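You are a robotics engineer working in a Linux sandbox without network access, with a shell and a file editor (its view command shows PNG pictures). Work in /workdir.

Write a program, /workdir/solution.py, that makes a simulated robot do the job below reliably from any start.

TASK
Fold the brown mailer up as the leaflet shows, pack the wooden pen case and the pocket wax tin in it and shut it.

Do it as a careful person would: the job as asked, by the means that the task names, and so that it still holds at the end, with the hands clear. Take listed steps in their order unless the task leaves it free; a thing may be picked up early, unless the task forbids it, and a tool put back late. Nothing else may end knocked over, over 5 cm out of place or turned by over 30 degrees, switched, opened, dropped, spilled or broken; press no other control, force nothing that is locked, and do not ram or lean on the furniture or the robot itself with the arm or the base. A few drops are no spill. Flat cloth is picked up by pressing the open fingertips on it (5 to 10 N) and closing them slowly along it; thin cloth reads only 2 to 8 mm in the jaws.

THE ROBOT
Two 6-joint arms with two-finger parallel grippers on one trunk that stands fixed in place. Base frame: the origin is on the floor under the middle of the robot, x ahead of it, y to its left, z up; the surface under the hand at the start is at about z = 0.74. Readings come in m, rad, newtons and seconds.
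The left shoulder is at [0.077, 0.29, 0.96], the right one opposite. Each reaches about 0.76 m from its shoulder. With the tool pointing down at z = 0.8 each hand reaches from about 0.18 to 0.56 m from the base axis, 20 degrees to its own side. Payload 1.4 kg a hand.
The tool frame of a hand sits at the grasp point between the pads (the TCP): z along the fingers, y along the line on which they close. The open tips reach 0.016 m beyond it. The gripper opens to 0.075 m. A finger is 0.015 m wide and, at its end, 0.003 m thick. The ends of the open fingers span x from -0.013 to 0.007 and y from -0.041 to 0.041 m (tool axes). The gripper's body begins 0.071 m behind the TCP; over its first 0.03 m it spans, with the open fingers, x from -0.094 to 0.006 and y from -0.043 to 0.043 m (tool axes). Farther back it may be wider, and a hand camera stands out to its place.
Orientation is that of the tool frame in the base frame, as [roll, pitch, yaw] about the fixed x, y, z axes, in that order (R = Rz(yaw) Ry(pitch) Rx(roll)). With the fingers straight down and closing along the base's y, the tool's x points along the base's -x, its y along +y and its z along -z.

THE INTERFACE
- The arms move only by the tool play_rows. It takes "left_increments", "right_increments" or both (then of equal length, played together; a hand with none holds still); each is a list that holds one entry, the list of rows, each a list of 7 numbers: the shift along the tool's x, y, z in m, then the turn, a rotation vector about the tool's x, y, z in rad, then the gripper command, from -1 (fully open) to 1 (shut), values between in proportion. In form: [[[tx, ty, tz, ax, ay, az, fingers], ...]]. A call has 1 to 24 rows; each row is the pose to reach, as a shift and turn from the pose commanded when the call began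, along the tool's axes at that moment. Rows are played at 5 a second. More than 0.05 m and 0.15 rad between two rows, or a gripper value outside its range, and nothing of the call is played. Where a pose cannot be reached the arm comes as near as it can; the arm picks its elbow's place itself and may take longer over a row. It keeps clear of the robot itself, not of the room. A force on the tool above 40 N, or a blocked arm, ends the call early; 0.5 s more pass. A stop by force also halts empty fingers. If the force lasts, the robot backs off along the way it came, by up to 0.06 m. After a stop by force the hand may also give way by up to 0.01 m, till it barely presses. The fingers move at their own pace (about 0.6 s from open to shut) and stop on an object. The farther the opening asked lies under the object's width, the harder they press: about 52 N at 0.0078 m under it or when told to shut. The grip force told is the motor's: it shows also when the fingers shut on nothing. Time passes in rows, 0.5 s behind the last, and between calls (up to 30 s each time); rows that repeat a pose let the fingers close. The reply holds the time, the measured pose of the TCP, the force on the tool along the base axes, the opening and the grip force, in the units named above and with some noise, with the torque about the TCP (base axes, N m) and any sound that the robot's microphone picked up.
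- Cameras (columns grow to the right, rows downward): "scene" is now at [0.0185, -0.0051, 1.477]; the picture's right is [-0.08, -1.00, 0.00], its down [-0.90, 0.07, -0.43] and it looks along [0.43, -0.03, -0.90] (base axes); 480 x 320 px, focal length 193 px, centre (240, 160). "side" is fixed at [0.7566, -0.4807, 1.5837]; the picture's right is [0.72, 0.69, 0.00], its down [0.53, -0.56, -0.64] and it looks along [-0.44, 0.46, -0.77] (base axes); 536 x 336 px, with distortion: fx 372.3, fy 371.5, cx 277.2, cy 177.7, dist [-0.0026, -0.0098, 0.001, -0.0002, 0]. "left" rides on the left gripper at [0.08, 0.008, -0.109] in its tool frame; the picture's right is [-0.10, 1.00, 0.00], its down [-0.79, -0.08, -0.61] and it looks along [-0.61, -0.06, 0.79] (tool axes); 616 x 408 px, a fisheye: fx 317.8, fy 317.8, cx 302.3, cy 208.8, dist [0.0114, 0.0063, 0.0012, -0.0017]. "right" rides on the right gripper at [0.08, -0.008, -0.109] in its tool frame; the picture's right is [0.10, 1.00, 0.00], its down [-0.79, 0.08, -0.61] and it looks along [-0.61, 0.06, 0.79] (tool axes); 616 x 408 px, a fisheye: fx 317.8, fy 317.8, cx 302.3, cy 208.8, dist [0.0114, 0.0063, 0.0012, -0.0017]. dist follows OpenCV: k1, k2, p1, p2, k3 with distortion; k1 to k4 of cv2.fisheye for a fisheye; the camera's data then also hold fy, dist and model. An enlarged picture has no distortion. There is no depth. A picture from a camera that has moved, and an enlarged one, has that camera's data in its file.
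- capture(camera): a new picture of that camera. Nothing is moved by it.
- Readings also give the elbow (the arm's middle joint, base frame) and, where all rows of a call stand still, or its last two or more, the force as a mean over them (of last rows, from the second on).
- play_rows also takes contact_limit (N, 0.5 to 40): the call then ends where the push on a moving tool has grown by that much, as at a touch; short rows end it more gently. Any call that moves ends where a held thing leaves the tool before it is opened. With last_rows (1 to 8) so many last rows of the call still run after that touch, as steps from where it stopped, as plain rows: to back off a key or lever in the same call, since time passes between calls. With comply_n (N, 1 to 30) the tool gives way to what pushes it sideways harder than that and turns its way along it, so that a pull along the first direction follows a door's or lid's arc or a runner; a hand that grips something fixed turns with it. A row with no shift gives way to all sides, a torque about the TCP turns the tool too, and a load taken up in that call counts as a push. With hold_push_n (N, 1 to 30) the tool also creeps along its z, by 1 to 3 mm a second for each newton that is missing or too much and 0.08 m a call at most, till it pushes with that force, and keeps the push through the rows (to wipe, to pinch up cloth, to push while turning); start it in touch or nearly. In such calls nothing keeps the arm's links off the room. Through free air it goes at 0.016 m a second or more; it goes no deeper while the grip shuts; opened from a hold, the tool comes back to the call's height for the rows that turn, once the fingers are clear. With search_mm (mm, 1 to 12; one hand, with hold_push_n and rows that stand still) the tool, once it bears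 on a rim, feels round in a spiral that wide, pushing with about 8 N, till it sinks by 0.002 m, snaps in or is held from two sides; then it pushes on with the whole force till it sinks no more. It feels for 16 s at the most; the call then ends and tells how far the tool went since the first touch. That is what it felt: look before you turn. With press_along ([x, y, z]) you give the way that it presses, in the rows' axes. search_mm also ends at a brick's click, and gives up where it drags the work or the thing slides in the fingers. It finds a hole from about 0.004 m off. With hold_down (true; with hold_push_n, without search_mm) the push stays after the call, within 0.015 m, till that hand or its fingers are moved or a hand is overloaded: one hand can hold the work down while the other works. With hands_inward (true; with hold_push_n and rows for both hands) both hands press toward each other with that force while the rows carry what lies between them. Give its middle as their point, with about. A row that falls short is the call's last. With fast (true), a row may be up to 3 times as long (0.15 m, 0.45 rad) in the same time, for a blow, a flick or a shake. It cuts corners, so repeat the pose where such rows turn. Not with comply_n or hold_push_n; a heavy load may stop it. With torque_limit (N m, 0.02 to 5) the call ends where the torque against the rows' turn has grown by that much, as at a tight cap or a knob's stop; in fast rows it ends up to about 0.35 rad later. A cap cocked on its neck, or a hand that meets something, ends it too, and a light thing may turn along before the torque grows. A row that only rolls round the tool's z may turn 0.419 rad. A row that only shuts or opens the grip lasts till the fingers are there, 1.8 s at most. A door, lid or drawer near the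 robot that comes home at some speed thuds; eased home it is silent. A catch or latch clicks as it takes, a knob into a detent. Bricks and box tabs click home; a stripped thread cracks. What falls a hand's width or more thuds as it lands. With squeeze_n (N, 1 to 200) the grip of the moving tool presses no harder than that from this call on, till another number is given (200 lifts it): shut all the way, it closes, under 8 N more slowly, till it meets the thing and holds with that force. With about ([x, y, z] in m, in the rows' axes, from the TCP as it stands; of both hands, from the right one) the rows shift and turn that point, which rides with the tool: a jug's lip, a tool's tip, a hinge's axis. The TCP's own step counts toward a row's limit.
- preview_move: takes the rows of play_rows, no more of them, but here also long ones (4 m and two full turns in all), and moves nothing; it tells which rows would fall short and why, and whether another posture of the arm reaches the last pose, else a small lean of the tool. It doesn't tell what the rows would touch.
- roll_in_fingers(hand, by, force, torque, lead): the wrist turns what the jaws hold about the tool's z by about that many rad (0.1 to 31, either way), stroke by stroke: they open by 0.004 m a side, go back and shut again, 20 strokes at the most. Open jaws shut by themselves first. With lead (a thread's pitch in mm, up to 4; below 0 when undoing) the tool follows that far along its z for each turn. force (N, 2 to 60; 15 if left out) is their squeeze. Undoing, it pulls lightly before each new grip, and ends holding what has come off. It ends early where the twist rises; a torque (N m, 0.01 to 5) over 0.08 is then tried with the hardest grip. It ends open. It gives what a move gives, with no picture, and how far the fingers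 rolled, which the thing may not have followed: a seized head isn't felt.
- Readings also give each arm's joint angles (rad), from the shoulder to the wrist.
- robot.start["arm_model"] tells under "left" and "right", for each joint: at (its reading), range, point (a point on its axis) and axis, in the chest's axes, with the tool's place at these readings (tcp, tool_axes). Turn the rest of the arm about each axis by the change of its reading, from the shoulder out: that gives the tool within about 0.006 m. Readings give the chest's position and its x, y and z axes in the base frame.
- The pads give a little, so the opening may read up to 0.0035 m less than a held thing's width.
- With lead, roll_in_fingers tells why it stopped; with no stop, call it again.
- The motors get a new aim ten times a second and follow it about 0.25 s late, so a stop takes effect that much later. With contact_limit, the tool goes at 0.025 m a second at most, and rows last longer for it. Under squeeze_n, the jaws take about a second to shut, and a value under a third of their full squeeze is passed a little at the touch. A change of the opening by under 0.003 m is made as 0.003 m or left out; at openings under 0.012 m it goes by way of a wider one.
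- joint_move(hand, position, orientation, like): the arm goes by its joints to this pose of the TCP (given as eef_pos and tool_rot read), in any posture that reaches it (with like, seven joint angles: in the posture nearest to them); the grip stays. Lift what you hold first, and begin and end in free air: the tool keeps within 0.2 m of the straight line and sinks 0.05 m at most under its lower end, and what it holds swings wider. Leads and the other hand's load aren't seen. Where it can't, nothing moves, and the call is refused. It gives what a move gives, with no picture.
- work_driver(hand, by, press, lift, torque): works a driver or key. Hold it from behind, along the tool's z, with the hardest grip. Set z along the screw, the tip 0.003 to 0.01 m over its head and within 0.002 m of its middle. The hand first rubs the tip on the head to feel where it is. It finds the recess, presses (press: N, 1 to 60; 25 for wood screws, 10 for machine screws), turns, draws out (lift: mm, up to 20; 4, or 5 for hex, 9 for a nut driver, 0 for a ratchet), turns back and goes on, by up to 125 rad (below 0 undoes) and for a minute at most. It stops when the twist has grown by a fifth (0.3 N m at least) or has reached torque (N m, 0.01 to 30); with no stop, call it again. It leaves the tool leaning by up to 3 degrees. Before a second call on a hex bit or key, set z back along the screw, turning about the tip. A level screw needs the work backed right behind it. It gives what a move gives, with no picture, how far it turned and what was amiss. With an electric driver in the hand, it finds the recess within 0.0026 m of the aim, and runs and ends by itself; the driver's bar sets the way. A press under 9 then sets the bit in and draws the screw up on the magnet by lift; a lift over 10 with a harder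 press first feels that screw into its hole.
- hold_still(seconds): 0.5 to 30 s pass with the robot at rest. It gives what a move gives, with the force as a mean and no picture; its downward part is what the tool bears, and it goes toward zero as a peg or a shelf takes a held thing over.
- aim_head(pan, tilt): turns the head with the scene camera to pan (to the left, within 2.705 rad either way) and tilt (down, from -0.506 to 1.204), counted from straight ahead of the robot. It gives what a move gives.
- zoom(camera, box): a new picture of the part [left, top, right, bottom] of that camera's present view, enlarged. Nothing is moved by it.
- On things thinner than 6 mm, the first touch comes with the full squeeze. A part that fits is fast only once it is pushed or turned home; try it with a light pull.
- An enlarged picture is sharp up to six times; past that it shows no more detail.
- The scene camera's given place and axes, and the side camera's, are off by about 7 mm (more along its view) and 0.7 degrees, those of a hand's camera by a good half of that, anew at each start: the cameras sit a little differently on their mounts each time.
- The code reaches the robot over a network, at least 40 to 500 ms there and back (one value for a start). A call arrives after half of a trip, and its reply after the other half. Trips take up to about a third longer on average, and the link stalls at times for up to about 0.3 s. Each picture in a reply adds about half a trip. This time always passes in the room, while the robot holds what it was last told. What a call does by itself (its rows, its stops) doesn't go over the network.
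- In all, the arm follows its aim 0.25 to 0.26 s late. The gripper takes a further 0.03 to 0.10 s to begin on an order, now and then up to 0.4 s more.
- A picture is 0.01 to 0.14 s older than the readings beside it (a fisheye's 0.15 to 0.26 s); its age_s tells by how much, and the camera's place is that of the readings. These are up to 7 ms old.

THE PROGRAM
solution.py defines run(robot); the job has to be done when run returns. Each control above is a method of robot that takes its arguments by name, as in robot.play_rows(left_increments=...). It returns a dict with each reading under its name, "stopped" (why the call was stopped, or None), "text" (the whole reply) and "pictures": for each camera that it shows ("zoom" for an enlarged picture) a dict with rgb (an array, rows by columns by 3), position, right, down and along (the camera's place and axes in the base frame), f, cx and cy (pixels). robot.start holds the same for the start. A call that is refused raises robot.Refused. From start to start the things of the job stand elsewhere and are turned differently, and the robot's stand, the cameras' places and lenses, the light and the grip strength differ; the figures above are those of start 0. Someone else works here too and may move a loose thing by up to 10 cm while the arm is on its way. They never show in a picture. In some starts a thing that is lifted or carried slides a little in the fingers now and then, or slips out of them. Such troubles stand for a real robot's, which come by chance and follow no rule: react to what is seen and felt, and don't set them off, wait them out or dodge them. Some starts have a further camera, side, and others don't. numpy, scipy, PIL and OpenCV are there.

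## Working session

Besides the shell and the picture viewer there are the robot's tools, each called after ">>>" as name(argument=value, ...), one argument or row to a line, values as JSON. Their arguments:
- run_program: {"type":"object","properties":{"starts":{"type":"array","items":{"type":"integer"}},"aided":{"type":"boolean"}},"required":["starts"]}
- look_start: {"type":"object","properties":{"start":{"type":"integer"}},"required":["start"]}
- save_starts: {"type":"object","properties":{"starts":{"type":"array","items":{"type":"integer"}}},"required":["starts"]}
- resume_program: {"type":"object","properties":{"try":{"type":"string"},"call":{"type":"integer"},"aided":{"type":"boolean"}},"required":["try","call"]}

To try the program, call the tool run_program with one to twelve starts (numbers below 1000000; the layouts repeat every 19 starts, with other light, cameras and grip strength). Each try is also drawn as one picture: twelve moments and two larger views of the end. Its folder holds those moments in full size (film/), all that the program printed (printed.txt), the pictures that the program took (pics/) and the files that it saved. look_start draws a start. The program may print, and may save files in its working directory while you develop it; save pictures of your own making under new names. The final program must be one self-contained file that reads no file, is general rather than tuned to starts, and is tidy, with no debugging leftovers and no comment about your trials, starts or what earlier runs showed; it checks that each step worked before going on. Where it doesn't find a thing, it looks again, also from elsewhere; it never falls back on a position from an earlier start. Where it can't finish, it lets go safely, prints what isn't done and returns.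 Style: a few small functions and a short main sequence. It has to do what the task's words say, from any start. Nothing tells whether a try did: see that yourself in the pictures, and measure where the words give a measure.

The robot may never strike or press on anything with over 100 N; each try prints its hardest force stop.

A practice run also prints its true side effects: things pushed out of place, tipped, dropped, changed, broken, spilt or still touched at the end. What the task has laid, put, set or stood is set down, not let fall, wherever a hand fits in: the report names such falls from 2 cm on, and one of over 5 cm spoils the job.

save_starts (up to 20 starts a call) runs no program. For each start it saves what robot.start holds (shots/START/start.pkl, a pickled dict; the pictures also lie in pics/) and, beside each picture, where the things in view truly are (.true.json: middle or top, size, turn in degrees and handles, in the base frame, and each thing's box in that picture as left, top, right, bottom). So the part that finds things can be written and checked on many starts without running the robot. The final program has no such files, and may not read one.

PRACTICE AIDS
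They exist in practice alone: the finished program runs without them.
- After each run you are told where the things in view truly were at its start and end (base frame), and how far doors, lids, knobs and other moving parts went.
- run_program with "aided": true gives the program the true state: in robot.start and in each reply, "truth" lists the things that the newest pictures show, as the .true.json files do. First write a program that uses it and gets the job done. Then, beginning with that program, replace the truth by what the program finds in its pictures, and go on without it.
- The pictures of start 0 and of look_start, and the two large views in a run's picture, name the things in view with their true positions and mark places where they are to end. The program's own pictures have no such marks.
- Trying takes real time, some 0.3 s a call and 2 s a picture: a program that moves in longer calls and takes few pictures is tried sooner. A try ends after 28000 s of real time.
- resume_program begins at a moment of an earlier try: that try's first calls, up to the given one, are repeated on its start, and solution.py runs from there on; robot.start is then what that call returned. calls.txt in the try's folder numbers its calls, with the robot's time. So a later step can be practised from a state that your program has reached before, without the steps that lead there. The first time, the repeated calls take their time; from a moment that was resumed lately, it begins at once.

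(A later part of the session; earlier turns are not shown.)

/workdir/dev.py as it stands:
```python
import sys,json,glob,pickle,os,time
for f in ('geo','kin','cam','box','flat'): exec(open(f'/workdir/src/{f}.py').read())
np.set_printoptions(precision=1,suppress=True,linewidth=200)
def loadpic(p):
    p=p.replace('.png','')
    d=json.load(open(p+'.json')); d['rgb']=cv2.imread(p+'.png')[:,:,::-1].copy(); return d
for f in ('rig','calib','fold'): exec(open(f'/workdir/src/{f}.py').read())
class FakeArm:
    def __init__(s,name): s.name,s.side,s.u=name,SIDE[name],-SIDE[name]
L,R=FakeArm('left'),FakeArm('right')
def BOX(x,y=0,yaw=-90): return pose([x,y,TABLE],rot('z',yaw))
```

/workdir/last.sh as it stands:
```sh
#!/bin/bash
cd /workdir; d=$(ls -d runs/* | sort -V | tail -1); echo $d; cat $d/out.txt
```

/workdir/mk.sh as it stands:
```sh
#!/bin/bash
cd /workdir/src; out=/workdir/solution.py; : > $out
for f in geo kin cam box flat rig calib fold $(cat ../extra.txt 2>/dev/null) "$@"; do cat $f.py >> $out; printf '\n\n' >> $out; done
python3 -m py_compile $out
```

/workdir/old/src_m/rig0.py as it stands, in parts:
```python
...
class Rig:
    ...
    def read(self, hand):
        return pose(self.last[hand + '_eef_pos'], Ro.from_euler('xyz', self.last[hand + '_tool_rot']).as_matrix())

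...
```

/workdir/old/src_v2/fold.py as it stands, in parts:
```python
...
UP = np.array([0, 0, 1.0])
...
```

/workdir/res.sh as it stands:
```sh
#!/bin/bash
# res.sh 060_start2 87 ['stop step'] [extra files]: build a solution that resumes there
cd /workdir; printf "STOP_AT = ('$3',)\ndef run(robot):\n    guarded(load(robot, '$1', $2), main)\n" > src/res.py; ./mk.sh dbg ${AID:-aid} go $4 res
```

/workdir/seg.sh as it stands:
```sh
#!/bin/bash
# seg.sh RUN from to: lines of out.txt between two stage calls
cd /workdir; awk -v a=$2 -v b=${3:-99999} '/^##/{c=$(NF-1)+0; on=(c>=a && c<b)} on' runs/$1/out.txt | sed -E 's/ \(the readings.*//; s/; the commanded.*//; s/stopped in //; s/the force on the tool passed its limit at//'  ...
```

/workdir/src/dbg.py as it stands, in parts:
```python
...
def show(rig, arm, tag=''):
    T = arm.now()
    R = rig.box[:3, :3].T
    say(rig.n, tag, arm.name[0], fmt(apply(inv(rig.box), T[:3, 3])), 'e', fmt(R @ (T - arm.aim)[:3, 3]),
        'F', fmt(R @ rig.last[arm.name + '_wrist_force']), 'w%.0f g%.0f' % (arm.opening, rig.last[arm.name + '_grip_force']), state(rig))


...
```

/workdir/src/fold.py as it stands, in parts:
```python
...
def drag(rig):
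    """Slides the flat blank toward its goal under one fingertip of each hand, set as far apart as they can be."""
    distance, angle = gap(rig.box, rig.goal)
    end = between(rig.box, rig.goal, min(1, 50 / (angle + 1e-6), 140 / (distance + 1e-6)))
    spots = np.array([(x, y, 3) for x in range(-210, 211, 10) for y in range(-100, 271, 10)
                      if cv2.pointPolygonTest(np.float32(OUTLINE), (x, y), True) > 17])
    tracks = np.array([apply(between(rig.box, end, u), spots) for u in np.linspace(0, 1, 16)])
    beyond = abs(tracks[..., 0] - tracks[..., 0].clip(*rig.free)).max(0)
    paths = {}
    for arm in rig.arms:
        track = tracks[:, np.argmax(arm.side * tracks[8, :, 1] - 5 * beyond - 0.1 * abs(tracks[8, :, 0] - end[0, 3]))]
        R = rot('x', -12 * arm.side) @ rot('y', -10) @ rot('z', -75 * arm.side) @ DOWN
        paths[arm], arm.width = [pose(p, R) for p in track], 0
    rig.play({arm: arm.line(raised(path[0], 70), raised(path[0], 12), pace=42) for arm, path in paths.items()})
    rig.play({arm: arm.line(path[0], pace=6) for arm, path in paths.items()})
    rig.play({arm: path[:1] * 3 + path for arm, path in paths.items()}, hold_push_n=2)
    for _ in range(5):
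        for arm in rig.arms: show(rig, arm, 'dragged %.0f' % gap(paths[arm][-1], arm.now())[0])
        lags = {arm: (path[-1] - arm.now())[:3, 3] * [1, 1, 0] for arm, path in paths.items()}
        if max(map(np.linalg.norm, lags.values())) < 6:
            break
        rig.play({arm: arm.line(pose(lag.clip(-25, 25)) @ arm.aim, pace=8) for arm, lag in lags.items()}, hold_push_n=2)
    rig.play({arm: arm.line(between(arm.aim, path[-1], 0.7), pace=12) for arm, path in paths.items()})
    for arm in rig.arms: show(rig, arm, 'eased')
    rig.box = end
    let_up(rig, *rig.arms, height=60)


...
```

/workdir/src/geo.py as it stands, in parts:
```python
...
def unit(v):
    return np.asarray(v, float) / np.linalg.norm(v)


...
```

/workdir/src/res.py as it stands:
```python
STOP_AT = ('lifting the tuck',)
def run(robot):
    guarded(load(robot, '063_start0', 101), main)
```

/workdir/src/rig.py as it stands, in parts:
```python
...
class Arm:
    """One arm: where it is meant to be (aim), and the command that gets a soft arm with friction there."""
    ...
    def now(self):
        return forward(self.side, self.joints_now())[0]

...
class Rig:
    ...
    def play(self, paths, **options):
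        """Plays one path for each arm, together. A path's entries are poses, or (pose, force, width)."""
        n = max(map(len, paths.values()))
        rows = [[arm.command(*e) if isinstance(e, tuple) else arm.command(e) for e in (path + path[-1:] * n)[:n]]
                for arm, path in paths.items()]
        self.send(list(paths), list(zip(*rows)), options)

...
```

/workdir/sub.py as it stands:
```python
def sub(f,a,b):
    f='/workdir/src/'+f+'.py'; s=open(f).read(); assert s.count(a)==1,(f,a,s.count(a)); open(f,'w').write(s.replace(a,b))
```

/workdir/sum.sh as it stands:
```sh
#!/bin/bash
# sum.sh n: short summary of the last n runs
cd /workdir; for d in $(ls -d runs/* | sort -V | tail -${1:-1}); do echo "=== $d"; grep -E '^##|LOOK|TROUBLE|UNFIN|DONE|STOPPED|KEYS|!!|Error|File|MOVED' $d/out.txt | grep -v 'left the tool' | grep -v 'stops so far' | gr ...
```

```bash
cd /workdir && ./last.sh | cut -c1-200
```

```text
runs/067_start0
103 LOOK  box+0,+0,+0
pen case 421,-436,740 in box -250,391,0 -153
105 LOOK  box+0,+0,+0
tin 414,440,740 in box 168,-379,0 -154
## moving call 105 t=128
108 dragged 49 l 142,-68,5 e -48,-6,2 F -5,-3,5 w0 g36  box+20,+4,+12
108 dragged 4 r -122,184,6 e -2,2,3 F 2,4,2 w0 g40  box+20,+4,+12
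109 dragged 32 l 159,-62,5 e -62,4,2 F -6,-1,3 w0 g35  box+30,+5,+14
109 dragged 3 r -119,179,5 e -1,0,2 F 4,3,6 w0 g40  box+30,+5,+14
110 dragged 13 l 178,-58,4 e -71,9,1 F -6,-2,3 w0 g36  box+35,+7,+15
110 dragged 4 r -120,178,6 e -1,-2,3 F -1,-3,5 w0 g40  box+35,+7,+15
111 dragged 6 l 185,-58,3 e -76,13,0 F -7,3,4 w0 g36  box+36,+7,+16
111 dragged 4 r -120,178,6 e -1,-6,3 F 0,-2,6 w0 g40  box+36,+7,+16
112 dragged 6 l 186,-58,3 e -81,17,0 F -7,2,4 w0 g36  box+36,+7,+16
112 dragged 4 r -120,178,6 e -1,-9,3 F -1,-4,4 w0 g41  box+36,+7,+16
114 KEYS {'stops so far': '1, the hardest at 63 N'}
114 STOPPED stopped in row 6 (left hand): the force on the tool passed its limit at 63 N (the readings are from after the stop); the commanded pose is now the measured one
TROUBLE stopped in row 6 (left hand): the force on the tool passed its limit at 63 N (the readings are from after the stop); the commanded pose is now the measured one
121 LOOK  box+36,+7,+16
## moving call 121 t=156
124 dragged 40 l 18,-102,5 e -33,23,2 F -2,4,6 w0 g0  box-2,-1,-0
124 dragged 21 r -60,232,5 e 13,16,2 F 5,5,7 w0 g40  box-2,-1,-0
125 dragged 21 l 32,-117,5 e -49,28,2 F -4,4,4 w0 g0  box+5,-16,+2
125 dragged 12 r -82,209,6 e 3,9,3 F 4,3,2 w0 g40  box+5,-16,+2
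126 dragged 11 l 41,-123,5 e -60,30,2 F -4,5,4 w0 g0  box+10,-21,+3
126 dragged 15 r -83,206,7 e -7,-1,4 F -3,-3,-1 w0 g40  box+10,-21,+3
127 dragged 7 l 45,-124,5 e -66,31,2 F -5,3,6 w0 g0  box+13,-22,+3
127 dragged 11 r -79,208,7 e -14,-10,4 F -4,-4,0 w0 g40  box+13,-22,+3
128 dragged 3 l 49,-125,5 e -69,31,2 F -5,3,5 w0 g0  box+16,-23,+3
128 dragged 9 r -75,209,7 e -16,-17,4 F -4,-4,0 w0 g40  box+16,-23,+3
130 eased l 45,-124,2 e -27,11,-1 F 9,-3,28 w0 g0  box+16,-23,+3
130 eased r -72,212,5 e -5,-9,2 F 4,3,7 w0 g40  box+16,-23,+3
135 LOOK  box+7,+8,-9
## moving call 135 t=180
138 dragged 12 l 18,-99,5 e -11,6,2 F -3,1,6 w0 g0  box-4,-1,+1
138 dragged 15 r -62,249,5 e 14,6,2 F 7,2,6 w0 g40  box-4,-1,+1
139 dragged 12 l 19,-99,5 e -21,11,2 F -2,2,3 w0 g0  box-5,-1,+2
139 dragged 6 r -81,243,5 e 9,5,2 F 4,1,1 w0 g40  box-5,-1,+2
140 dragged 11 l 19,-99,5 e -31,16,2 F -4,3,2 w0 g0  box-5,-1,+2
140 dragged 12 r -86,238,6 e 0,-1,3 F -5,1,1 w0 g40  box-5,-1,+2
141 dragged 9 l 22,-100,6 e -38,20,3 F -6,3,2 w0 g0  box-4,-1,+2
141 dragged 11 r -85,238,7 e -9,-7,4 F -4,-2,0 w0 g41  box-4,-1,+2
142 dragged 6 l 25,-101,5 e -43,23,2 F -5,4,2 w0 g0  box-3,-2,+2
142 dragged 10 r -84,239,7 e -17,-11,4 F -3,-3,0 w0 g40  box-3,-2,+2
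144 eased l 25,-101,3 e -18,11,0 F 6,-2,20 w0 g0  box-2,-1,+2
144 eased r -80,238,5 e -8,-8,2 F 4,4,7 w0 g40  box-2,-1,+2
149 LOOK  box+6,+7,-7
## moving call 149 t=204
152 dragged 11 l 17,-99,5 e -10,5,2 F -2,2,5 w0 g1  box-3,-0,+1
152 dragged 8 r -49,251,6 e 7,2,3 F 4,1,2 w0 g40  box-3,-0,+1
153 dragged 11 l 18,-99,5 e -20,10,2 F -2,3,3 w0 g0  box-3,-0,+1
153 dragged 5 r -60,246,6 e 4,0,3 F 5,2,3 w0 g40  box-3,-0,+1
154 dragged 11 l 18,-99,5 e -29,15,2 F -4,3,3 w0 g0  box-3,-0,+1
154 dragged 6 r -60,246,6 e 0,-3,3 F -3,-2,1 w0 g40  box-3,-0,+1
155 dragged 10 l 19,-99,5 e -37,20,2 F -4,4,2 w0 g0  box-3,-0,+1
155 dragged 6 r -60,246,6 e -4,-5,3 F -3,-3,1 w0 g40  box-3,-0,+1
156 dragged 8 l 21,-101,5 e -44,23,2 F -5,4,1 w0 g0  box-3,-0,+1
156 dragged 6 r -60,246,6 e -8,-8,3 F -2,-3,3 w0 g41  box-3,-0,+1
158 eased l 23,-101,3 e -17,10,0 F 6,-3,16 w0 g0  box-2,-0,+1
158 eased r -59,244,5 e -5,-7,2 F 4,2,7 w0 g40  box-2,-0,+1
163 LOOK  box+4,+6,-6
UNFINISHED STOP lifting the tuck
 box+0,+0,-0
STATE end call 163
```

```bash
cd /workdir && python3 - <<'E'
s=open('src/fold.py').read()
a=s.index("    rig.play({arm: path[:1] * 3 + path"); b=s.index("    rig.box = end\n")
s=s[:a]+'''    rig.play({arm: [(path[0], -6 * UP)] * 2 for arm, path in paths.items()})
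    pulls = {arm: 3.5 * unit((path[1] - path[0])[:3, 3]) for arm, path in paths.items()}
    for k in range(1, 29, 4):
        rig.play({arm: [(T, pulls[arm] - 6 * UP) for T in path[k:k + 4] or path[-1:]] for arm, path in paths.items()})
        for arm in rig.arms: show(rig, arm, 'dragged %.1f' % np.linalg.norm(pulls[arm]))
        lags = {arm: (arm.aim - arm.now())[:3, 3] * [1, 1, 0] for arm in paths}
        if k > 12 and max(map(np.linalg.norm, lags.values())) < 6:
            break
        pulls = {arm: (pulls[arm] + lags[arm] / 8).clip(-9, 9) for arm in paths}
    rig.play({arm: [(arm.aim, -6 * UP)] * 2 for arm in paths})
'''+s[b:]
s=s.replace("np.linspace(0, 1, 16)","np.linspace(0, 1, 17)")
open('src/fold.py','w').write(s)
E
./res.sh 063_start0 101 'lifting the tuck'
```

```text
(no output)
```

>>> resume_program(
  try="runs/063_start0",
  call=101,
  aided=true,
)

```text
start 0: the program ran to its end; ended at 176 s after 34 calls; force stops 0; side effects: none; picture: runs/068_start0/film.png
truly, at the start (base frame, m): brown mailer middle [0.368, -0.059, 0.741], turned 118.0 degrees; wooden pen case middle [0.342, -0.305, 0.749], turned 48.0 degrees; brown mailer inside top [0.365, -0.061, 0.743], turned 118.0 degrees; pocket wax tin middle [0.373, 0.333, 0.749], turned -54.0 degrees; brown mailer right inner wall middle [0.274, 0.116, 0.741], turned to 0.0 degrees (shut 90.0, open 0.0); brown mailer right wall top middle [0.289, 0.087, 0.741], turned to 0.0 degrees (shut 90.0, open 0.0); brown mailer back wall middle [0.291, -0.101, 0.741], turned to -0.0 degrees (shut 90.0, open 0.0); brown mailer right outer wall middle [0.306, 0.057, 0.741], turned to -0.0 degrees (shut 90.0, open 0.0); brown mailer right front ear middle [0.386, 0.091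, 0.741], turned to -0.0 degrees (shut 90.0, open 0.0); brown mailer left back ear middle [0.351, -0.208, 0.741], turned to 0.0 degrees (shut 90.0, open 0.0); brown mailer lid middle [0.215, -0.142, 0.741], turned to -0.0 degrees (shut 90.0, open 0.0); brown mailer left lid wing middle [0.268, -0.241, 0.741], turned to 0.0 degrees (shut 90.0, open 0.0); brown mailer right back ear middle [0.233, 0.008, 0.741], turned to 0.0 degrees (shut 90.0, open 0.0); brown mailer left outer wall middle [0.431, -0.174, 0.741], turned to -0.0 degrees (shut 90.0, open 0.0); brown mailer left wall top middle [0.447, -0.204, 0.741], turned to 0.0 degrees (shut 90.0, open 0.0); brown mailer right lid wing middle [0.161, -0.044, 0.741], turned to 0.0 degrees (shut 90.0, open 0.0)
truly, at the end (base frame, m): brown mailer middle [0.358, 0.059, 0.742], turned 174.0 degrees; wooden pen case middle [0.425, -0.441, 0.749], turned -2.0 degrees; brown mailer inside top [0.357, 0.055, 0.743], turned 174.0 degrees; pocket wax tin middle [0.433, 0.435, 0.749], turned -3.0 degrees; brown mailer tuck flap middle [0.329, -0.196, 0.741], turned to 0.0 degrees (shut 90.0, open 0.0); brown mailer right front ear middle [0.245, 0.159, 0.742], turned to 0.1 degrees (shut 90.0, open 0.0); brown mailer front wall middle [0.368, 0.147, 0.742], turned to -0.0 degrees (shut 90.0, open 0.0); brown mailer lid middle [0.338, -0.114, 0.742], turned to -0.0 degrees (shut 90.0, open 0.0); brown mailer right lid wing middle [0.227, -0.102, 0.742], turned to 0.0 degrees (shut 90.0, open 0.0); brown mailer left lid wing middle [0.449, -0.127, 0.742], turned to 0.0 degrees (shut 90.0, open 0.0); brown mailer left front ear middle [0.49, 0.132, 0.742], turned to 0.0 degrees (shut 90.0, open 0.0); brown mailer right outer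 wall middle [0.227, 0.074, 0.742], turned to 0.0 degrees (shut 90.0, open 0.0); brown mailer right wall top middle [0.193, 0.078, 0.742], turned to -0.1 degrees (shut 90.0, open 0.0); brown mailer right inner wall middle [0.16, 0.082, 0.742], turned to 0.1 degrees (shut 90.0, open 0.0); brown mailer back wall middle [0.348, -0.028, 0.742], turned to 0.0 degrees (shut 90.0, open 0.0); brown mailer right back ear middle [0.226, -0.013, 0.742], turned to 0.0 degrees (shut 90.0, open 0.0)
truly, parts that move: brown mailer right inner wall turns from 90 (shut) to 0 (open) degrees: 0 at the start, 0 to 0.1 on the way, 0.1 at the end; brown mailer right wall top turns from 90 (shut) to 0 (open) degrees: 0 at the start, -0.1 to 0 on the way, -0.1 at the end; brown mailer back wall turns from 90 (shut) to 0 (open) degrees: -0 at the start, -0 to -0 on the way, 0 at the end; brown mailer right outer wall turns from 90 (shut) to 0 (open) degrees: -0 at the start, -0 to -0 on the way, 0 at the end; brown mailer right front ear turns from 90 (shut) to 0 (open) degrees: -0 at the start, -0 to 0.1 on the way, 0.1 at the end; brown mailer left back ear turns from 90 (shut) to 0 (open) degrees: 0 at the start, 0 to 0.1 on the way, 0.1 at the end; brown mailer lid turns from 90 (shut) to 0 (open) degrees: -0 at the start, -0 to -0 on the way, -0 at the end; brown mailer left lid wing turns from 90 (shut) to 0 (open) degrees: 0 at the start, 0 to 0 on the way, 0 at the end
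```

```bash
cd /workdir && ./last.sh | cut -c1-200
```

```text
runs/068_start0
103 LOOK  box+0,+0,+0
pen case 421,-436,740 in box -250,391,0 -153
105 LOOK  box+0,+0,+0
tin 414,440,740 in box 168,-379,0 -154
## moving call 105 t=128
109 dragged 3.5 l 113,-92,5 e -12,0,2 F -6,-2,3 w0 g35  box+7,+0,+2
109 dragged 3.5 r -65,259,4 e 13,13,1 F 8,4,12 w0 g40  box+7,+0,+2
110 dragged 4.9 l 138,-84,4 e -11,-1,1 F -6,-2,4 w0 g36  box+17,-8,+10
110 dragged 5.7 r -91,232,5 e 2,4,2 F 3,4,7 w0 g40  box+17,-8,+10
111 dragged 6.2 l 160,-74,4 e -10,-2,1 F -6,-3,5 w0 g36  box+30,-9,+15
111 dragged 6.3 r -119,197,7 e -11,-9,4 F 3,4,1 w0 g40  box+30,-9,+15
112 dragged 7.5 l 182,-63,4 e -8,-1,1 F -6,-3,7 w0 g36  box+47,-7,+19
112 dragged 4.4 r -118,193,2 e 2,12,-1 F 4,6,5 w0 g40  box+47,-7,+19
113 !! left hand out of reach, approached as far as the arm can: row 1 (row 1: the arm would meet the robot's body; short by 0.016 m and 0.07 rad)
TROUBLE a pose was out of reach
120 LOOK  box+52,-8,+20
## moving call 120 t=152
124 dragged 3.5 l 20,-101,4 e -3,1,1 F -3,4,5 w0 g36  box-1,-0,+0
124 dragged 3.5 r -33,255,5 e -3,-1,2 F 7,1,8 w0 g40  box-1,-0,+0
125 dragged 3.9 l 20,-101,4 e -6,3,1 F -3,5,6 w0 g36  box-1,-0,+0
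125 dragged 3.1 r -33,255,5 e 6,3,2 F 7,2,10 w0 g40  box-1,-0,+0
126 dragged 4.7 l 21,-102,4 e -8,5,1 F -3,6,5 w0 g35  box-1,-0,+0
126 dragged 4.0 r -33,254,4 e 15,7,1 F 9,2,12 w0 g40  box-1,-0,+0
127 dragged 5.9 l 24,-107,4 e -8,2,1 F -3,4,6 w0 g35  box-3,-6,+3
127 dragged 6.1 r -63,240,6 e -6,-2,3 F 6,2,4 w0 g40  box-3,-6,+3
128 dragged 6.9 l 26,-107,3 e -7,2,0 F -2,3,9 w0 g36  box-3,-6,+3
128 dragged 5.3 r -63,240,5 e -5,-2,2 F -1,1,6 w0 g40  box-3,-6,+3
129 dragged 7.7 l 27,-107,2 e -5,2,-1 F -1,3,14 w0 g36  box-3,-6,+3
129 dragged 4.7 r -62,239,5 e -5,-2,2 F -1,1,7 w0 g40  box-3,-6,+3
135 LOOK  box-0,+7,-5
UNFINISHED STOP lifting the tuck
 box+0,+0,-0
STATE end call 135
```

```bash
cd /workdir && python3 - <<'E'
from sub import sub
sub('main',"rig.free = max(min(x.min(), 280) + 10, 235), min(x.max() - 60, 500)","rig.free = np.clip(x.min() + 10, 265, 290), min(x.max() - 60, 500)")
E
./mk.sh dbg aid go
```

```text
(no output)
```

>>> run_program(
  starts=[2,5,9,16,12],
  aided=true,
)

```text
start 2: the program ran to its end; ended at 773 s after 398 calls; force stops 2, the hardest at 40 N; side effects: none; picture: runs/069_start2/film.png
truly, at the start (base frame, m): brown mailer middle [0.32, -0.012, 0.741], turned -112.0 degrees; wooden pen case middle [0.464, -0.359, 0.749], turned -121.0 degrees; brown mailer inside top [0.323, -0.013, 0.743], turned -112.0 degrees; pocket wax tin middle [0.36, 0.274, 0.749], turned -146.0 degrees; brown mailer right back ear middle [0.353, -0.158, 0.741], turned to 0.0 degrees (shut 90.0, open 0.0); brown mailer right lid wing middle [0.439, -0.182, 0.741], turned to 0.0 degrees (shut 90.0, open 0.0); brown mailer right outer wall middle [0.27, -0.134, 0.741], turned to -0.0 degrees (shut 90.0, open 0.0); brown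 mailer right wall top middle [0.257, -0.165, 0.741], turned to 0.0 degrees (shut 90.0, open 0.0); brown mailer right inner wall middle [0.245, -0.196, 0.741], turned to 0.0 degrees (shut 90.0, open 0.0); brown mailer back wall middle [0.401, -0.045, 0.741], turned to -0.0 degrees (shut 90.0, open 0.0); brown mailer lid middle [0.481, -0.078, 0.741], turned to -0.0 degrees (shut 90.0, open 0.0); brown mailer front wall middle [0.239, 0.021, 0.741], turned to 0.0 degrees (shut 90.0, open 0.0); brown mailer left front ear middle [0.286, 0.135, 0.741], turned to -0.0 degrees (shut 90.0, open 0.0); brown mailer right front ear middle [0.193, -0.093, 0.741], turned to -0.0 degrees (shut 90.0, open 0.0); brown mailer left outer wall middle [0.37, 0.11, 0.741], turned to -0.0 degrees (shut 90.0, open 0.0); brown mailer left wall top middle [0.382, 0.141, 0.741], turned to 0.0 degrees (shut 90.0, open 0.0)
truly, at the end (base frame, m): brown mailer middle [0.397, 0.002, 0.741], turned -91.0 degrees; wooden pen case middle [0.417, -0.444, 0.749], turned 180.0 degrees; brown mailer inside top [0.401, 0.002, 0.743], turned -91.0 degrees; pocket wax tin middle [0.437, 0.431, 0.749], turned 145.0 degrees; brown mailer left inner wall middle [0.398, 0.154, 0.791], turned to 49.4 degrees (shut 90.0, open 0.0); brown mailer left wall top middle [0.398, 0.164, 0.76], turned to 47.2 degrees (shut 90.0, open 0.0); brown mailer right inner wall middle [0.395, -0.197, 0.742], turned to -0.3 degrees (shut 90.0, open 0.0); brown mailer right wall top middle [0.395, -0.163, 0.742], turned to -0.2 degrees (shut 90.0, open 0.0); brown mailer left outer wall middle [0.398, 0.133, 0.749], turned to 14.6 degrees (shut 90.0, open 0.0); brown mailer left lid wing middle [0.478, 0.113, 0.857], turned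 to -1.0 degrees (shut 90.0, open 0.0); brown mailer left front ear middle [0.363, 0.102, 0.773], turned to 85.1 degrees (shut 90.0, open 0.0); brown mailer right outer wall middle [0.395, -0.129, 0.742], turned to 0.5 degrees (shut 90.0, open 0.0); brown mailer right lid wing middle [0.475, -0.111, 0.857], turned to 0.2 degrees (shut 90.0, open 0.0); brown mailer right front ear middle [0.361, -0.098, 0.773], turned to 84.0 degrees (shut 90.0, open 0.0); brown mailer left back ear middle [0.433, 0.1, 0.773], turned to 87.2 degrees (shut 90.0, open 0.0); brown mailer right back ear middle [0.431, -0.098, 0.773], turned to 85.6 degrees (shut 90.0, open 0.0)
truly, parts that move: brown mailer right back ear turns from 90 (shut) to 0 (open) degrees: 0 at the start, -24.8 to 148.3 on the way, 85.6 at the end; brown mailer right lid wing turns from 90 (shut) to 0 (open) degrees: 0 at the start, 0 to 0.3 on the way, 0.2 at the end; brown mailer right outer wall turns from 90 (shut) to 0 (open) degrees: -0 at the start, -0 to 0.7 on the way, 0.5 at the end; brown mailer right wall top turns from 90 (shut) to 0 (open) degrees: 0 at the start, -0.6 to 0 on the way, -0.2 at the end; brown mailer right inner wall turns from 90 (shut) to 0 (open) degrees: 0 at the start, -0.5 to 0 on the way, -0.3 at the end; brown mailer back wall turns from 90 (shut) to 0 (open) degrees: -0 at the start, -0.4 to 145.2 on the way, 83.3 at the end; brown mailer lid turns from 90 (shut) to 0 (open) degrees: -0 at the start, -25 to 11 on the way, -9 at the end; brown mailer front wall turns from 90 (shut) to 0 (open) degrees: 0 at the start, 0 to 144.2 on the way, 85.2 at the end

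start 5: the program ran to its end; ended at 1361 s after 718 calls; force stops 1, the hardest at 40 N; side effects: none; picture: runs/069_start5/film.png
truly, at the start (base frame, m): brown mailer middle [0.304, 0.071, 0.741], turned -81.0 degrees; wooden pen case middle [0.396, -0.252, 0.749], turned 43.0 degrees; brown mailer inside top [0.308, 0.071, 0.743], turned -81.0 degrees; pocket wax tin middle [0.427, 0.306, 0.749], turned -113.0 degrees; brown mailer right wall top middle [0.33, -0.092, 0.741], turned to 0.0 degrees (shut 90.0, open 0.0); brown mailer right inner wall middle [0.335, -0.125, 0.741], turned to 0.0 degrees (shut 90.0, open 0.0); brown mailer right outer wall middle [0.325, -0.059, 0.741], turned to -0.0 degrees (shut 90.0, open 0.0); brown mailer right front ear middle [0.238, -0.064, 0.741], turned to -0.0 degrees (shut 90.0, open 0.0); brown mailer right back ear middle [0.409, -0.037, 0.741], turned to 0.0 degrees (shut 90.0, open 0.0); brown mailer left wall top middle [0.278, 0.234, 0.741], turned to 0.0 degrees (shut 90.0, open 0.0); brown mailer left outer wall middle [0.283, 0.201, 0.741], turned to -0.0 degrees (shut 90.0, open 0.0); brown mailer left inner wall middle [0.272, 0.267, 0.741], turned to 0.0 degrees (shut 90.0, open 0.0); brown mailer left back ear middle [0.37, 0.206, 0.741], turned to 0.0 degrees (shut 90.0, open 0.0); brown mailer left front ear middle [0.199, 0.178, 0.741], turned to -0.0 degrees (shut 90.0, open 0.0); brown mailer left lid wing middle [0.459, 0.209, 0.741], turned to 0.0 degrees (shut 90.0, open 0.0); brown mailer front wall middle [0.217, 0.057, 0.741], turned to 0.0 degrees (shut 90.0, open 0.0)
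truly, at the end (base frame, m): brown mailer middle [0.472, 0.012, 0.741], turned -76.0 degrees; wooden pen case middle [0.498, 0.015, 0.752], turned 103.0 degrees; brown mailer inside top [0.476, 0.013, 0.743], turned -76.0 degrees; pocket wax tin middle [0.444, 0.004, 0.752], turned -150.0 degrees; brown mailer left wall top middle [0.437, 0.153, 0.787], turned to 50.6 degrees (shut 90.0, open 0.0); brown mailer left inner wall middle [0.443, 0.128, 0.805], turned to 56.3 degrees (shut 90.0, open 0.0); brown mailer left outer wall middle [0.442, 0.132, 0.762], turned to 42.9 degrees (shut 90.0, open 0.0); brown mailer left lid wing middle [0.448, 0.094, 0.816], turned to 100.1 degrees (shut 90.0, open 0.0); brown mailer left front ear middle [0.418, 0.1, 0.77], turned to 87.3 degrees (shut 90.0, open 0.0); brown mailer left back ear middle [0.478, 0.115, 0.77], turned to 87.3 degrees (shut 90.0, open 0.0); brown mailer right front ear middle [0.466, -0.09, 0.77], turned to 89.5 degrees (shut 90.0, open 0.0); brown mailer right wall top middle [0.496, -0.083, 0.803], turned to 80.6 degrees (shut 90.0, open 0.0); brown mailer right lid wing middle [0.49, -0.072, 0.816], turned to 100.2 degrees (shut 90.0, open 0.0); brown mailer right outer wall middle [0.497, -0.086, 0.772], turned to 89.6 degrees (shut 90.0, open 0.0); brown mailer right inner wall middle [0.495, -0.079, 0.774], turned to 98.6 degrees (shut 90.0, open 0.0); brown mailer tuck flap middle [0.411, -0.003, 0.861], turned to 43.8 degrees (shut 90.0, open 0.0)
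truly, parts that move: brown mailer right wall top turns from 90 (shut) to 0 (open) degrees: 0 at the start, -0.1 to 97.6 on the way, 80.6 at the end; brown mailer right inner wall turns from 90 (shut) to 0 (open) degrees: 0 at the start, 0 to 105.5 on the way, 98.6 at the end; brown mailer right outer wall turns from 90 (shut) to 0 (open) degrees: -0 at the start, -0.1 to 90.4 on the way, 89.6 at the end; brown mailer right front ear turns from 90 (shut) to 0 (open) degrees: -0 at the start, -23 to 153 on the way, 89.5 at the end; brown mailer right back ear turns from 90 (shut) to 0 (open) degrees: 0 at the start, -25.6 to 154.3 on the way, 89.5 at the end; brown mailer left wall top turns from 90 (shut) to 0 (open) degrees: 0 at the start, -0.7 to 94.7 on the way, 50.6 at the end; brown mailer left outer wall turns from 90 (shut) to 0 (open) degrees: -0 at the start, -0 to 90.4 on the way, 42.9 at the end; brown mailer left inner wall turns from 90 (shut) to 0 (open) degrees: 0 at the start, -0.6 to 103.8 on the way, 56.3 at the end

start 9: the program ran to its end; ended at 1540 s after 676 calls; force stops 1, the hardest at 40 N; side effects: none; picture: runs/069_start9/film.png
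truly, at the start (base frame, m): brown mailer middle [0.466, 0.034, 0.741], turned -60.0 degrees; wooden pen case middle [0.515, -0.293, 0.749], turned 63.0 degrees; brown mailer inside top [0.47, 0.036, 0.743], turned -60.0 degrees; pocket wax tin middle [0.484, 0.287, 0.749], turned -41.0 degrees; brown mailer front wall middle [0.39, -0.01, 0.741], turned to 0.0 degrees (shut 90.0, open 0.0); brown mailer right front ear middle [0.452, -0.116, 0.741], turned to -0.0 degrees (shut 90.0, open 0.0); brown mailer left front ear middle [0.33, 0.097, 0.741], turned to -0.0 degrees (shut 90.0, open 0.0); brown mailer right outer wall middle [0.532, -0.08, 0.741], turned to -0.0 degrees (shut 90.0, open 0.0); brown mailer right wall top middle [0.549, -0.11, 0.741], turned to 0.0 degrees (shut 90.0, open 0.0); brown mailer right inner wall middle [0.565, -0.139, 0.741], turned to 0.0 degrees (shut 90.0, open 0.0); brown mailer left outer wall middle [0.401, 0.148, 0.741], turned to -0.0 degrees (shut 90.0, open 0.0); brown mailer left wall top middle [0.384, 0.177, 0.741], turned to 0.0 degrees (shut 90.0, open 0.0); brown mailer back wall middle [0.543, 0.078, 0.741], turned to -0.0 degrees (shut 90.0, open 0.0); brown mailer right back ear middle [0.603, -0.03, 0.741], turned to 0.0 degrees (shut 90.0, open 0.0); brown mailer left inner wall middle [0.367, 0.206, 0.741], turned to 0.0 degrees (shut 90.0, open 0.0); brown mailer left back ear middle [0.48, 0.183, 0.741], turned to 0.0 degrees (shut 90.0, open 0.0)
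truly, at the end (base frame, m): brown mailer middle [0.659, 0.007, 0.741], turned -89.0 degrees; wooden pen case middle [0.676, 0.007, 0.752], turned 91.0 degrees; brown mailer inside top [0.663, 0.007, 0.743], turned -89.0 degrees; pocket wax tin middle [0.628, 0.007, 0.752], turned -91.0 degrees
truly, parts that move: brown mailer front wall turns from 90 (shut) to 0 (open) degrees: 0 at the start, 0 to 145.2 on the way, 89.7 at the end; brown mailer right front ear turns from 90 (shut) to 0 (open) degrees: -0 at the start, -24.1 to 145.7 on the way, 89.5 at the end; brown mailer left front ear turns from 90 (shut) to 0 (open) degrees: -0 at the start, -24.1 to 149.1 on the way, 89.5 at the end; brown mailer right outer wall turns from 90 (shut) to 0 (open) degrees: -0 at the start, -0 to 90.4 on the way, 89.6 at the end; brown mailer right wall top turns from 90 (shut) to 0 (open) degrees: 0 at the start, 0 to 98.1 on the way, 92.6 at the end; brown mailer right inner wall turns from 90 (shut) to 0 (open) degrees: 0 at the start, 0 to 108.2 on the way, 86.7 at the end; brown mailer left outer wall turns from 90 (shut) to 0 (open) degrees: -0 at the start, -0 to 90.4 on the way, 89.5 at the end; brown mailer left wall top turns from 90 (shut) to 0 (open) degrees: 0 at the start, -0.4 to 97 on the way, 90.7 at the end

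start 16: the program ran to its end; ended at 914 s after 433 calls; force stops 1, the hardest at 40 N; side effects: none; picture: runs/069_start16/film.png
truly, at the start (base frame, m): brown mailer middle [0.491, -0.049, 0.741], turned 88.0 degrees; wooden pen case middle [0.369, -0.378, 0.749], turned 63.0 degrees; brown mailer inside top [0.487, -0.049, 0.743], turned 88.0 degrees; pocket wax tin middle [0.549, 0.339, 0.749], turned 68.0 degrees; brown mailer left lid wing middle [0.312, -0.155, 0.741], turned to 0.0 degrees (shut 90.0, open 0.0); brown mailer lid middle [0.316, -0.043, 0.741], turned to -0.0 degrees (shut 90.0, open 0.0); brown mailer left back ear middle [0.4, -0.169, 0.741], turned to 0.0 degrees (shut 90.0, open 0.0); brown mailer tuck flap middle [0.234, -0.04, 0.741], turned to -0.0 degrees (shut 90.0, open 0.0); brown mailer back wall middle [0.402, -0.046, 0.741], turned to -0.0 degrees (shut 90.0, open 0.0); brown mailer left outer wall middle [0.486, -0.18, 0.741], turned to -0.0 degrees (shut 90.0, open 0.0); brown mailer right lid wing middle [0.319, 0.069, 0.741], turned to 0.0 degrees (shut 90.0, open 0.0); brown mailer left wall top middle [0.485, -0.214, 0.741], turned to 0.0 degrees (shut 90.0, open 0.0); brown mailer left inner wall middle [0.484, -0.248, 0.741], turned to 0.0 degrees (shut 90.0, open 0.0); brown mailer right back ear middle [0.408, 0.077, 0.741], turned to 0.0 degrees (shut 90.0, open 0.0); brown mailer left front ear middle [0.573, -0.175, 0.741], turned to -0.0 degrees (shut 90.0, open 0.0); brown mailer right outer wall middle [0.495, 0.082, 0.741], turned to -0.0 degrees (shut 90.0, open 0.0)
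truly, at the end (base frame, m): brown mailer middle [0.401, -0.008, 0.741], turned -92.0 degrees; wooden pen case middle [0.406, -0.45, 0.749], turned -2.0 degrees; brown mailer inside top [0.405, -0.008, 0.743], turned -92.0 degrees; pocket wax tin middle [0.436, 0.427, 0.749], turned 55.0 degrees; brown mailer right inner wall middle [0.395, -0.206, 0.743], turned to 0.9 degrees (shut 90.0, open 0.0); brown mailer left inner wall middle [0.406, 0.147, 0.791], turned to 60.8 degrees (shut 90.0, open 0.0); brown mailer left wall top middle [0.406, 0.154, 0.76], turned to 32.7 degrees (shut 90.0, open 0.0); brown mailer right wall top middle [0.396, -0.173, 0.742], turned to 0.9 degrees (shut 90.0, open 0.0); brown mailer left outer wall middle [0.405, 0.123, 0.75], turned to 15.2 degrees (shut 90.0, open 0.0); brown mailer left front ear middle [0.371, 0.092, 0.772], turned to 88.0 degrees (shut 90.0, open 0.0); brown mailer right outer wall middle [0.397, -0.139, 0.742], turned to 0.4 degrees (shut 90.0, open 0.0); brown mailer right front ear middle [0.365, -0.105, 0.772], turned to 87.7 degrees (shut 90.0, open 0.0); brown mailer left lid wing middle [0.491, 0.102, 0.855], turned to -0.6 degrees (shut 90.0, open 0.0); brown mailer right lid wing middle [0.485, -0.122, 0.855], turned to -1.3 degrees (shut 90.0, open 0.0); brown mailer left back ear middle [0.441, 0.09, 0.774], turned to 86.6 degrees (shut 90.0, open 0.0); brown mailer right back ear middle [0.435, -0.107, 0.774], turned to 88.1 degrees (shut 90.0, open 0.0)
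truly, parts that move: brown mailer left lid wing turns from 90 (shut) to 0 (open) degrees: 0 at the start, -0.6 to 6.1 on the way, -0.6 at the end; brown mailer lid turns from 90 (shut) to 0 (open) degrees: -0 at the start, -26.3 to 9.1 on the way, -11.1 at the end; brown mailer left back ear turns from 90 (shut) to 0 (open) degrees: 0 at the start, -16.9 to 149 on the way, 86.6 at the end; brown mailer tuck flap turns from 90 (shut) to 0 (open) degrees: -0 at the start, -0 to 20.1 on the way, 14.8 at the end; brown mailer back wall turns from 90 (shut) to 0 (open) degrees: -0 at the start, -0.1 to 142.4 on the way, 80.8 at the end; brown mailer left outer wall turns from 90 (shut) to 0 (open) degrees: -0 at the start, -0 to 90.4 on the way, 15.2 at the end; brown mailer right lid wing turns from 90 (shut) to 0 (open) degrees: 0 at the start, -6.9 to 1.3 on the way, -1.3 at the end; brown mailer left wall top turns from 90 (shut) to 0 (open) degrees: 0 at the start, -0.5 to 71.2 on the way, 32.7 at the end

start 12: the program ran to its end; ended at 1161 s after 598 calls; force stops 0; side effects: none; picture: runs/069_start12/film.png
truly, at the start (base frame, m): brown mailer middle [0.409, -0.02, 0.741], turned -69.0 degrees; wooden pen case middle [0.356, -0.307, 0.749], turned -23.0 degrees; brown mailer inside top [0.413, -0.019, 0.743], turned -69.0 degrees; pocket wax tin middle [0.475, 0.335, 0.749], turned 130.0 degrees; brown mailer right front ear middle [0.371, -0.166, 0.741], turned to -0.0 degrees (shut 90.0, open 0.0); brown mailer right outer wall middle [0.455, -0.143, 0.741], turned to -0.0 degrees (shut 90.0, open 0.0); brown mailer right wall top middle [0.467, -0.175, 0.741], turned to 0.0 degrees (shut 90.0, open 0.0); brown mailer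 front wall middle [0.327, -0.051, 0.741], turned to 0.0 degrees (shut 90.0, open 0.0); brown mailer right inner wall middle [0.479, -0.206, 0.741], turned to 0.0 degrees (shut 90.0, open 0.0); brown mailer left wall top middle [0.351, 0.135, 0.741], turned to 0.0 degrees (shut 90.0, open 0.0); brown mailer left outer wall middle [0.362, 0.103, 0.741], turned to -0.0 degrees (shut 90.0, open 0.0); brown mailer left front ear middle [0.284, 0.064, 0.741], turned to -0.0 degrees (shut 90.0, open 0.0); brown mailer left inner wall middle [0.339, 0.166, 0.741], turned to 0.0 degrees (shut 90.0, open 0.0); brown mailer left back ear middle [0.447, 0.126, 0.741], turned to 0.0 degrees (shut 90.0, open 0.0); brown mailer right back ear middle [0.533, -0.104, 0.741], turned to 0.0 degrees (shut 90.0, open 0.0); brown mailer back wall middle [0.491, 0.011, 0.741], turned to -0.0 degrees (shut 90.0, open 0.0)
truly, at the end (base frame, m): brown mailer middle [0.39, -0.004, 0.741], turned -90.0 degrees; wooden pen case middle [0.425, 0.001, 0.752], turned 90.0 degrees; brown mailer inside top [0.394, -0.004, 0.743], turned -90.0 degrees; pocket wax tin middle [0.367, -0.003, 0.752], turned 120.0 degrees; brown mailer right wall top middle [0.39, -0.102, 0.803], turned to 88.7 degrees (shut 90.0, open 0.0); brown mailer right front ear middle [0.357, -0.101, 0.771], turned to 89.5 degrees (shut 90.0, open 0.0); brown mailer right outer wall middle [0.39, -0.105, 0.772], turned to 89.5 degrees (shut 90.0, open 0.0); brown mailer left wall top middle [0.39, 0.094, 0.804], turned to 73.2 degrees (shut 90.0, open 0.0); brown mailer right inner wall middle [0.39, -0.098, 0.773], turned to 90.6 degrees (shut 90.0, open 0.0); brown mailer left front ear middle [0.358, 0.094, 0.771], turned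 to 89.5 degrees (shut 90.0, open 0.0); brown mailer right lid wing middle [0.39, -0.089, 0.778], turned to 100.5 degrees (shut 90.0, open 0.0); brown mailer left outer wall middle [0.39, 0.097, 0.772], turned to 89.8 degrees (shut 90.0, open 0.0); brown mailer right back ear middle [0.421, -0.102, 0.77], turned to 89.5 degrees (shut 90.0, open 0.0); brown mailer left inner wall middle [0.39, 0.09, 0.774], turned to 105.8 degrees (shut 90.0, open 0.0); brown mailer left lid wing middle [0.39, 0.082, 0.778], turned to 100.4 degrees (shut 90.0, open 0.0); brown mailer left back ear middle [0.421, 0.094, 0.77], turned to 89.5 degrees (shut 90.0, open 0.0)
truly, parts that move: brown mailer right front ear turns from 90 (shut) to 0 (open) degrees: -0 at the start, -28 to 152.5 on the way, 89.5 at the end; brown mailer right outer wall turns from 90 (shut) to 0 (open) degrees: -0 at the start, -0 to 90.4 on the way, 89.5 at the end; brown mailer right wall top turns from 90 (shut) to 0 (open) degrees: 0 at the start, 0 to 92 on the way, 88.7 at the end; brown mailer front wall turns from 90 (shut) to 0 (open) degrees: 0 at the start, 0 to 147.3 on the way, 89.1 at the end; brown mailer right inner wall turns from 90 (shut) to 0 (open) degrees: 0 at the start, 0 to 108.2 on the way, 90.6 at the end; brown mailer left wall top turns from 90 (shut) to 0 (open) degrees: 0 at the start, -0.5 to 84 on the way, 73.2 at the end; brown mailer left outer wall turns from 90 (shut) to 0 (open) degrees: -0 at the start, -0.1 to 90.4 on the way, 89.8 at the end; brown mailer left front ear turns from 90 (shut) to 0 (open) degrees: -0 at the start, -28 to 148.5 on the way, 89.5 at the end
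```

```bash
cd /workdir; ./sum.sh 5
```

```text
=== runs/069_start2
 ->box-0,+0,+0 setting the pen case aside @42 ->box+0,+0,+0 ->box+0,+0,+0 setting the tin aside @67 ->box+0,+0,+0 moving @86 ->box+41,-4,+16 moving @102 ->box+9,+5,+6 moving @117 ->box+10,+2,+5 lifting the tuck @133 ->box-1,+1,-1 lifting the front wall @149 ->box+1,-4,+1 lifting the front wall @164 ->box-0,-1,+0 front wall @179 ->box+2,-1,-1 back wall @205 ->box+0,+1,+0 moving @233 ->front=85 box+1,-0,-0 moving @243 ->front~85 box-5,+4,+0 left ears @254 ->box+0,+0,-0 right ears @280 ->box+0,+0,-0 lifting the left side @306 ->box-3,+1,-0 left side wall @320 343 STOPPED row 1 (right hand): 40 N ->li=55 lbe=87 lfe=85 lt=52 lo=51 box+0,+0,-0 left side wall @350 391 STOPPED row 1 (right hand): 40 N ->back~83 lid~-9 front~85 li=49 lfe=85 lt=47 box-0,+1,-0 UNFINISHED the left side wall 

=== runs/069_start5
 ->box+0,-0,+0 setting the pen case aside @42 TROUBLE the pen case is not in the jaws ->box+0,+0,+0 setting the pen case aside @57 ->box+0,+0,+0 ->box+0,+0,+0 setting the tin aside @84 ->box+0,+0,+0 moving @106 ->box-74,-7,-25 moving @122 ->box-40,+24,-19 moving @138 ->box-9,+3,-6 lifting the tuck @152 ->box+1,+3,+1 lifting the front wall @170 ->box-1,-5,-1 lifting the front wall @185 ->box+0,-1,-0 front wall @203 ->box-3,-2,+1 back wall @229 ->box+0,+0,-0 moving @256 ->front~85 box-6,+1,+1 moving @266 ->front~85 box+4,+3,-1 left ears @276 ->box+0,+0,+1 right ears @306 ->box+0,+0,-1 lifting the left side @333 ->box+0,+2,+0 left side wall @347 369 STOPPED row 1 (right hand): 40 N ->li=104 lt=71 box+1,+1,+0 lifting the right side @376 ->box+1,+3,+1 right side wall @390 click, click 430 KEYS {'the right forearm leant on something, up to 5 N': ''} 431 KEYS {'the right forearm leant on something, up to 7 N': ''}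 ->box+3,-2,+2 ->box+0,+0,+0 packing the pen case @438 ->lid~-12 tuck~48 box-1,+2,+0 making room for the tin @467 ->box-6,+30,-8 moving @480 ->box-2,-2,-1 making room for the tin @492 ->box-9,+27,-11 moving @506 ->box-4,-3,-2 making room for the tin @518 ->box-6,+16,-6 moving @529 ->box-3,-1,+0 making room for the tin @540 ->tuck~54 box+1,-0,+0 ->box+0,+0,+0 packing the tin @555 ->tuck~51 box+0,+0,+0 left wing @580 ->lo=45 box-1,+2,+0 right wing @607 ->box+1,+1,+1 shutting the lid @639 ->lo=42 box+3,+15,+2 moving @654 TROUBLE the front wall is not in the jaws ->lid~64 tuck~44 box+0,+4,+1 moving @662 TROUBLE the front wall is not in the jaws ->lid~63 tuck~44 box+0,+4,+1 moving @670 TROUBLE the front wall is not in the jaws ->lid~64 tuck~44 box+0,+3,+1 moving @678 TROUBLE the front wall is not in the jaws ->lid~60 tuck~47 box-1,+20,+2 moving @686 TROUBLE the front wall is not in the jaws ->lid~64 tuck~44 box+0,+3,+2 moving @694 TROUBLE the front wall is not in the jaws ->lid~60 tuck=47 box-0,+20,+2 moving @702 TROUBLE the front wall is not in the jaws ->lid~65 tuck=44 box-1,+4,+1 moving @710 TROUBLE the front wall is not in the jaws ->li=56 lt=51 lid~65 tuck=44 box+0,+2,+0 UNFINISHED moving the mailer into reach 

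=== runs/069_start9
 ->box+0,+0,-0 setting the pen case aside @40 ->box+0,+0,-0 ->box+0,+0,-0 setting the tin aside @65 ->box+0,+0,-0 moving @89 ->box+11,+21,-14 moving @103 ->box+7,+18,-11 moving @119 ->box+3,+3,-5 lifting the tuck @135 ->box+1,+3,+0 lifting the front wall @151 160 STOPPED row 12 (right hand): 40 N ->front=8 box-1,-5,+0 lifting the front wall @165 ->box+0,-2,+0 front wall @183 ->box-5,+3,+0 back wall @209 ->box+0,-1,+0 moving @235 ->front=86 box+1,+4,-0 moving @245 ->front~86 box+4,+5,-1 left ears @255 ->box-1,-0,-0 right ears @283 ->box+0,+1,-0 lifting the left side @310 ->box-2,+3,-1 left side wall @324 click, click ->box+0,+0,-0 lifting the right side @370 ->box+1,+3,-0 right side wall @384 click, click ->box+1,+3,-0 ->box+0,+0,-0 packing the pen case @432 ->lid~-14 tuck~17 box-0,+1,+1 moving @459 ->box+6,+3,-1 making room for the tin @471 ->box-1,+4,-0 ->box+0,+0,-0 packing the tin @488 ->box+0,+0,-0 tuck @515 ->rt=93 box-1,+2,-0 left wing @541 553 KEYS {'the right forearm leant on something, up to 5 N': ''} ->lid~-20 box-1,+2,-1 right wing @569 581 KEYS {'the left forearm leant on something, up to 7 N': ''} ->lid~-20 box+2,+1,+1 shutting the lid @596 ->box+3,-33,-2 moving @610 TROUBLE the front wall is not in the jaws ->box-0,+37,-2 moving @618 TROUBLE the front wall is not in the jaws ->lid~26 tuck~71 box+2,+29,+3 moving @626 TROUBLE the front wall is not in the jaws ->box-1,+38,+1 moving @634 TROUBLE the front wall is not in the jaws ->box-2,+35,+1 moving @642 TROUBLE the front wall is not in the jaws ->box-1,+41,-0 moving @650 TROUBLE the front wall is not in the jaws ->box-2,+40,+1 moving @658 TROUBLE the front wall is not in the jaws ->box-1,+46,+1 moving @667 TROUBLE the front wall is not in the jaws ->box-4,+32,-2 UNFINISHED moving the mailer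 into reach 

=== runs/069_start12
 ->box+0,+0,+0 setting the pen case aside @40 ->box+0,+0,+0 ->box+0,+0,+0 setting the tin aside @63 ->box+0,+0,+0 moving @83 ->box+1,+5,-14 moving @96 ->box+3,+4,-7 moving @110 ->box-3,+3,-4 lifting the tuck @123 ->box+1,+3,-0 lifting the front wall @141 ->box+0,-1,-0 front wall @159 ->box-4,+1,+1 back wall @184 ->box+0,-2,-0 moving @211 ->front=86 box-2,+1,-1 moving @221 ->front~86 box+4,+4,-1 left ears @231 ->box-0,+1,+0 right ears @257 ->box+0,+0,+0 lifting the left side @283 ->box-4,+3,+0 left side wall @297 333 !! left hand out of reach, (row 1: the arm can't take that pose from this posture; short by 0.0 m and 0.07 rad) TROUBLE a pose was out of reach ->rfe=81 lt=74 box+25,-21,+0 moving @340 ->box+3,+3,-1 lifting the right side @351 ->box+3,+3,+0 right side wall @365 click, click ->box-1,+2,+1 ->box+0,+0,+0 packing the pen case @409 ->lid~-14 box+0,+0,+0 making room for the tin @437 ->box+0,+4,+0 ->box+0,+0,+0 packing the tin @454 ->box+0,+0,+0 tuck @483 ->box-2,+3,+0 left wing @510 523 KEYS {'the right forearm leant on something, up to 4 N': ''} ->box-1,+1,-1 right wing @541 554 KEYS {'the left forearm leant on something, up to 4 N': ''} ->lid~-20 box+1,-0,+0 moving @570 ->box+4,+5,+0 shutting the lid @581 ->box+0,+3,-1 DONE 

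=== runs/069_start16
 ->box+0,+0,+0 setting the pen case aside @40 ->box+0,+0,+0 ->box+0,+0,+0 setting the tin aside @67 ->box+0,+0,+0 moving @91 ->box+24,-10,+13 moving @107 ->box+10,-0,+8 moving @123 ->box+5,+2,+6 lifting the tuck @139 ->box-1,+6,-0 lifting the front wall @154 162 STOPPED row 12 (right hand): 40 N ->front=18 box-0,-1,-0 front wall @167 ->box+1,-2,+1 moving @193 ->front=87 box-1,+1,-0 back wall @203 ->box+0,-2,-0 moving @232 ->front=87 box+1,+3,-0 moving @242 ->front~87 box+2,+3,-0 left ears @252 ->box-1,+1,+0 right ears @278 ->box+1,+0,+0 lifting the left side @307 ->box-3,+6,+0 left side wall @321 ->box-0,+1,+0 left side wall @379 ->box+0,+0,+0 UNFINISHED the left side wall 
```

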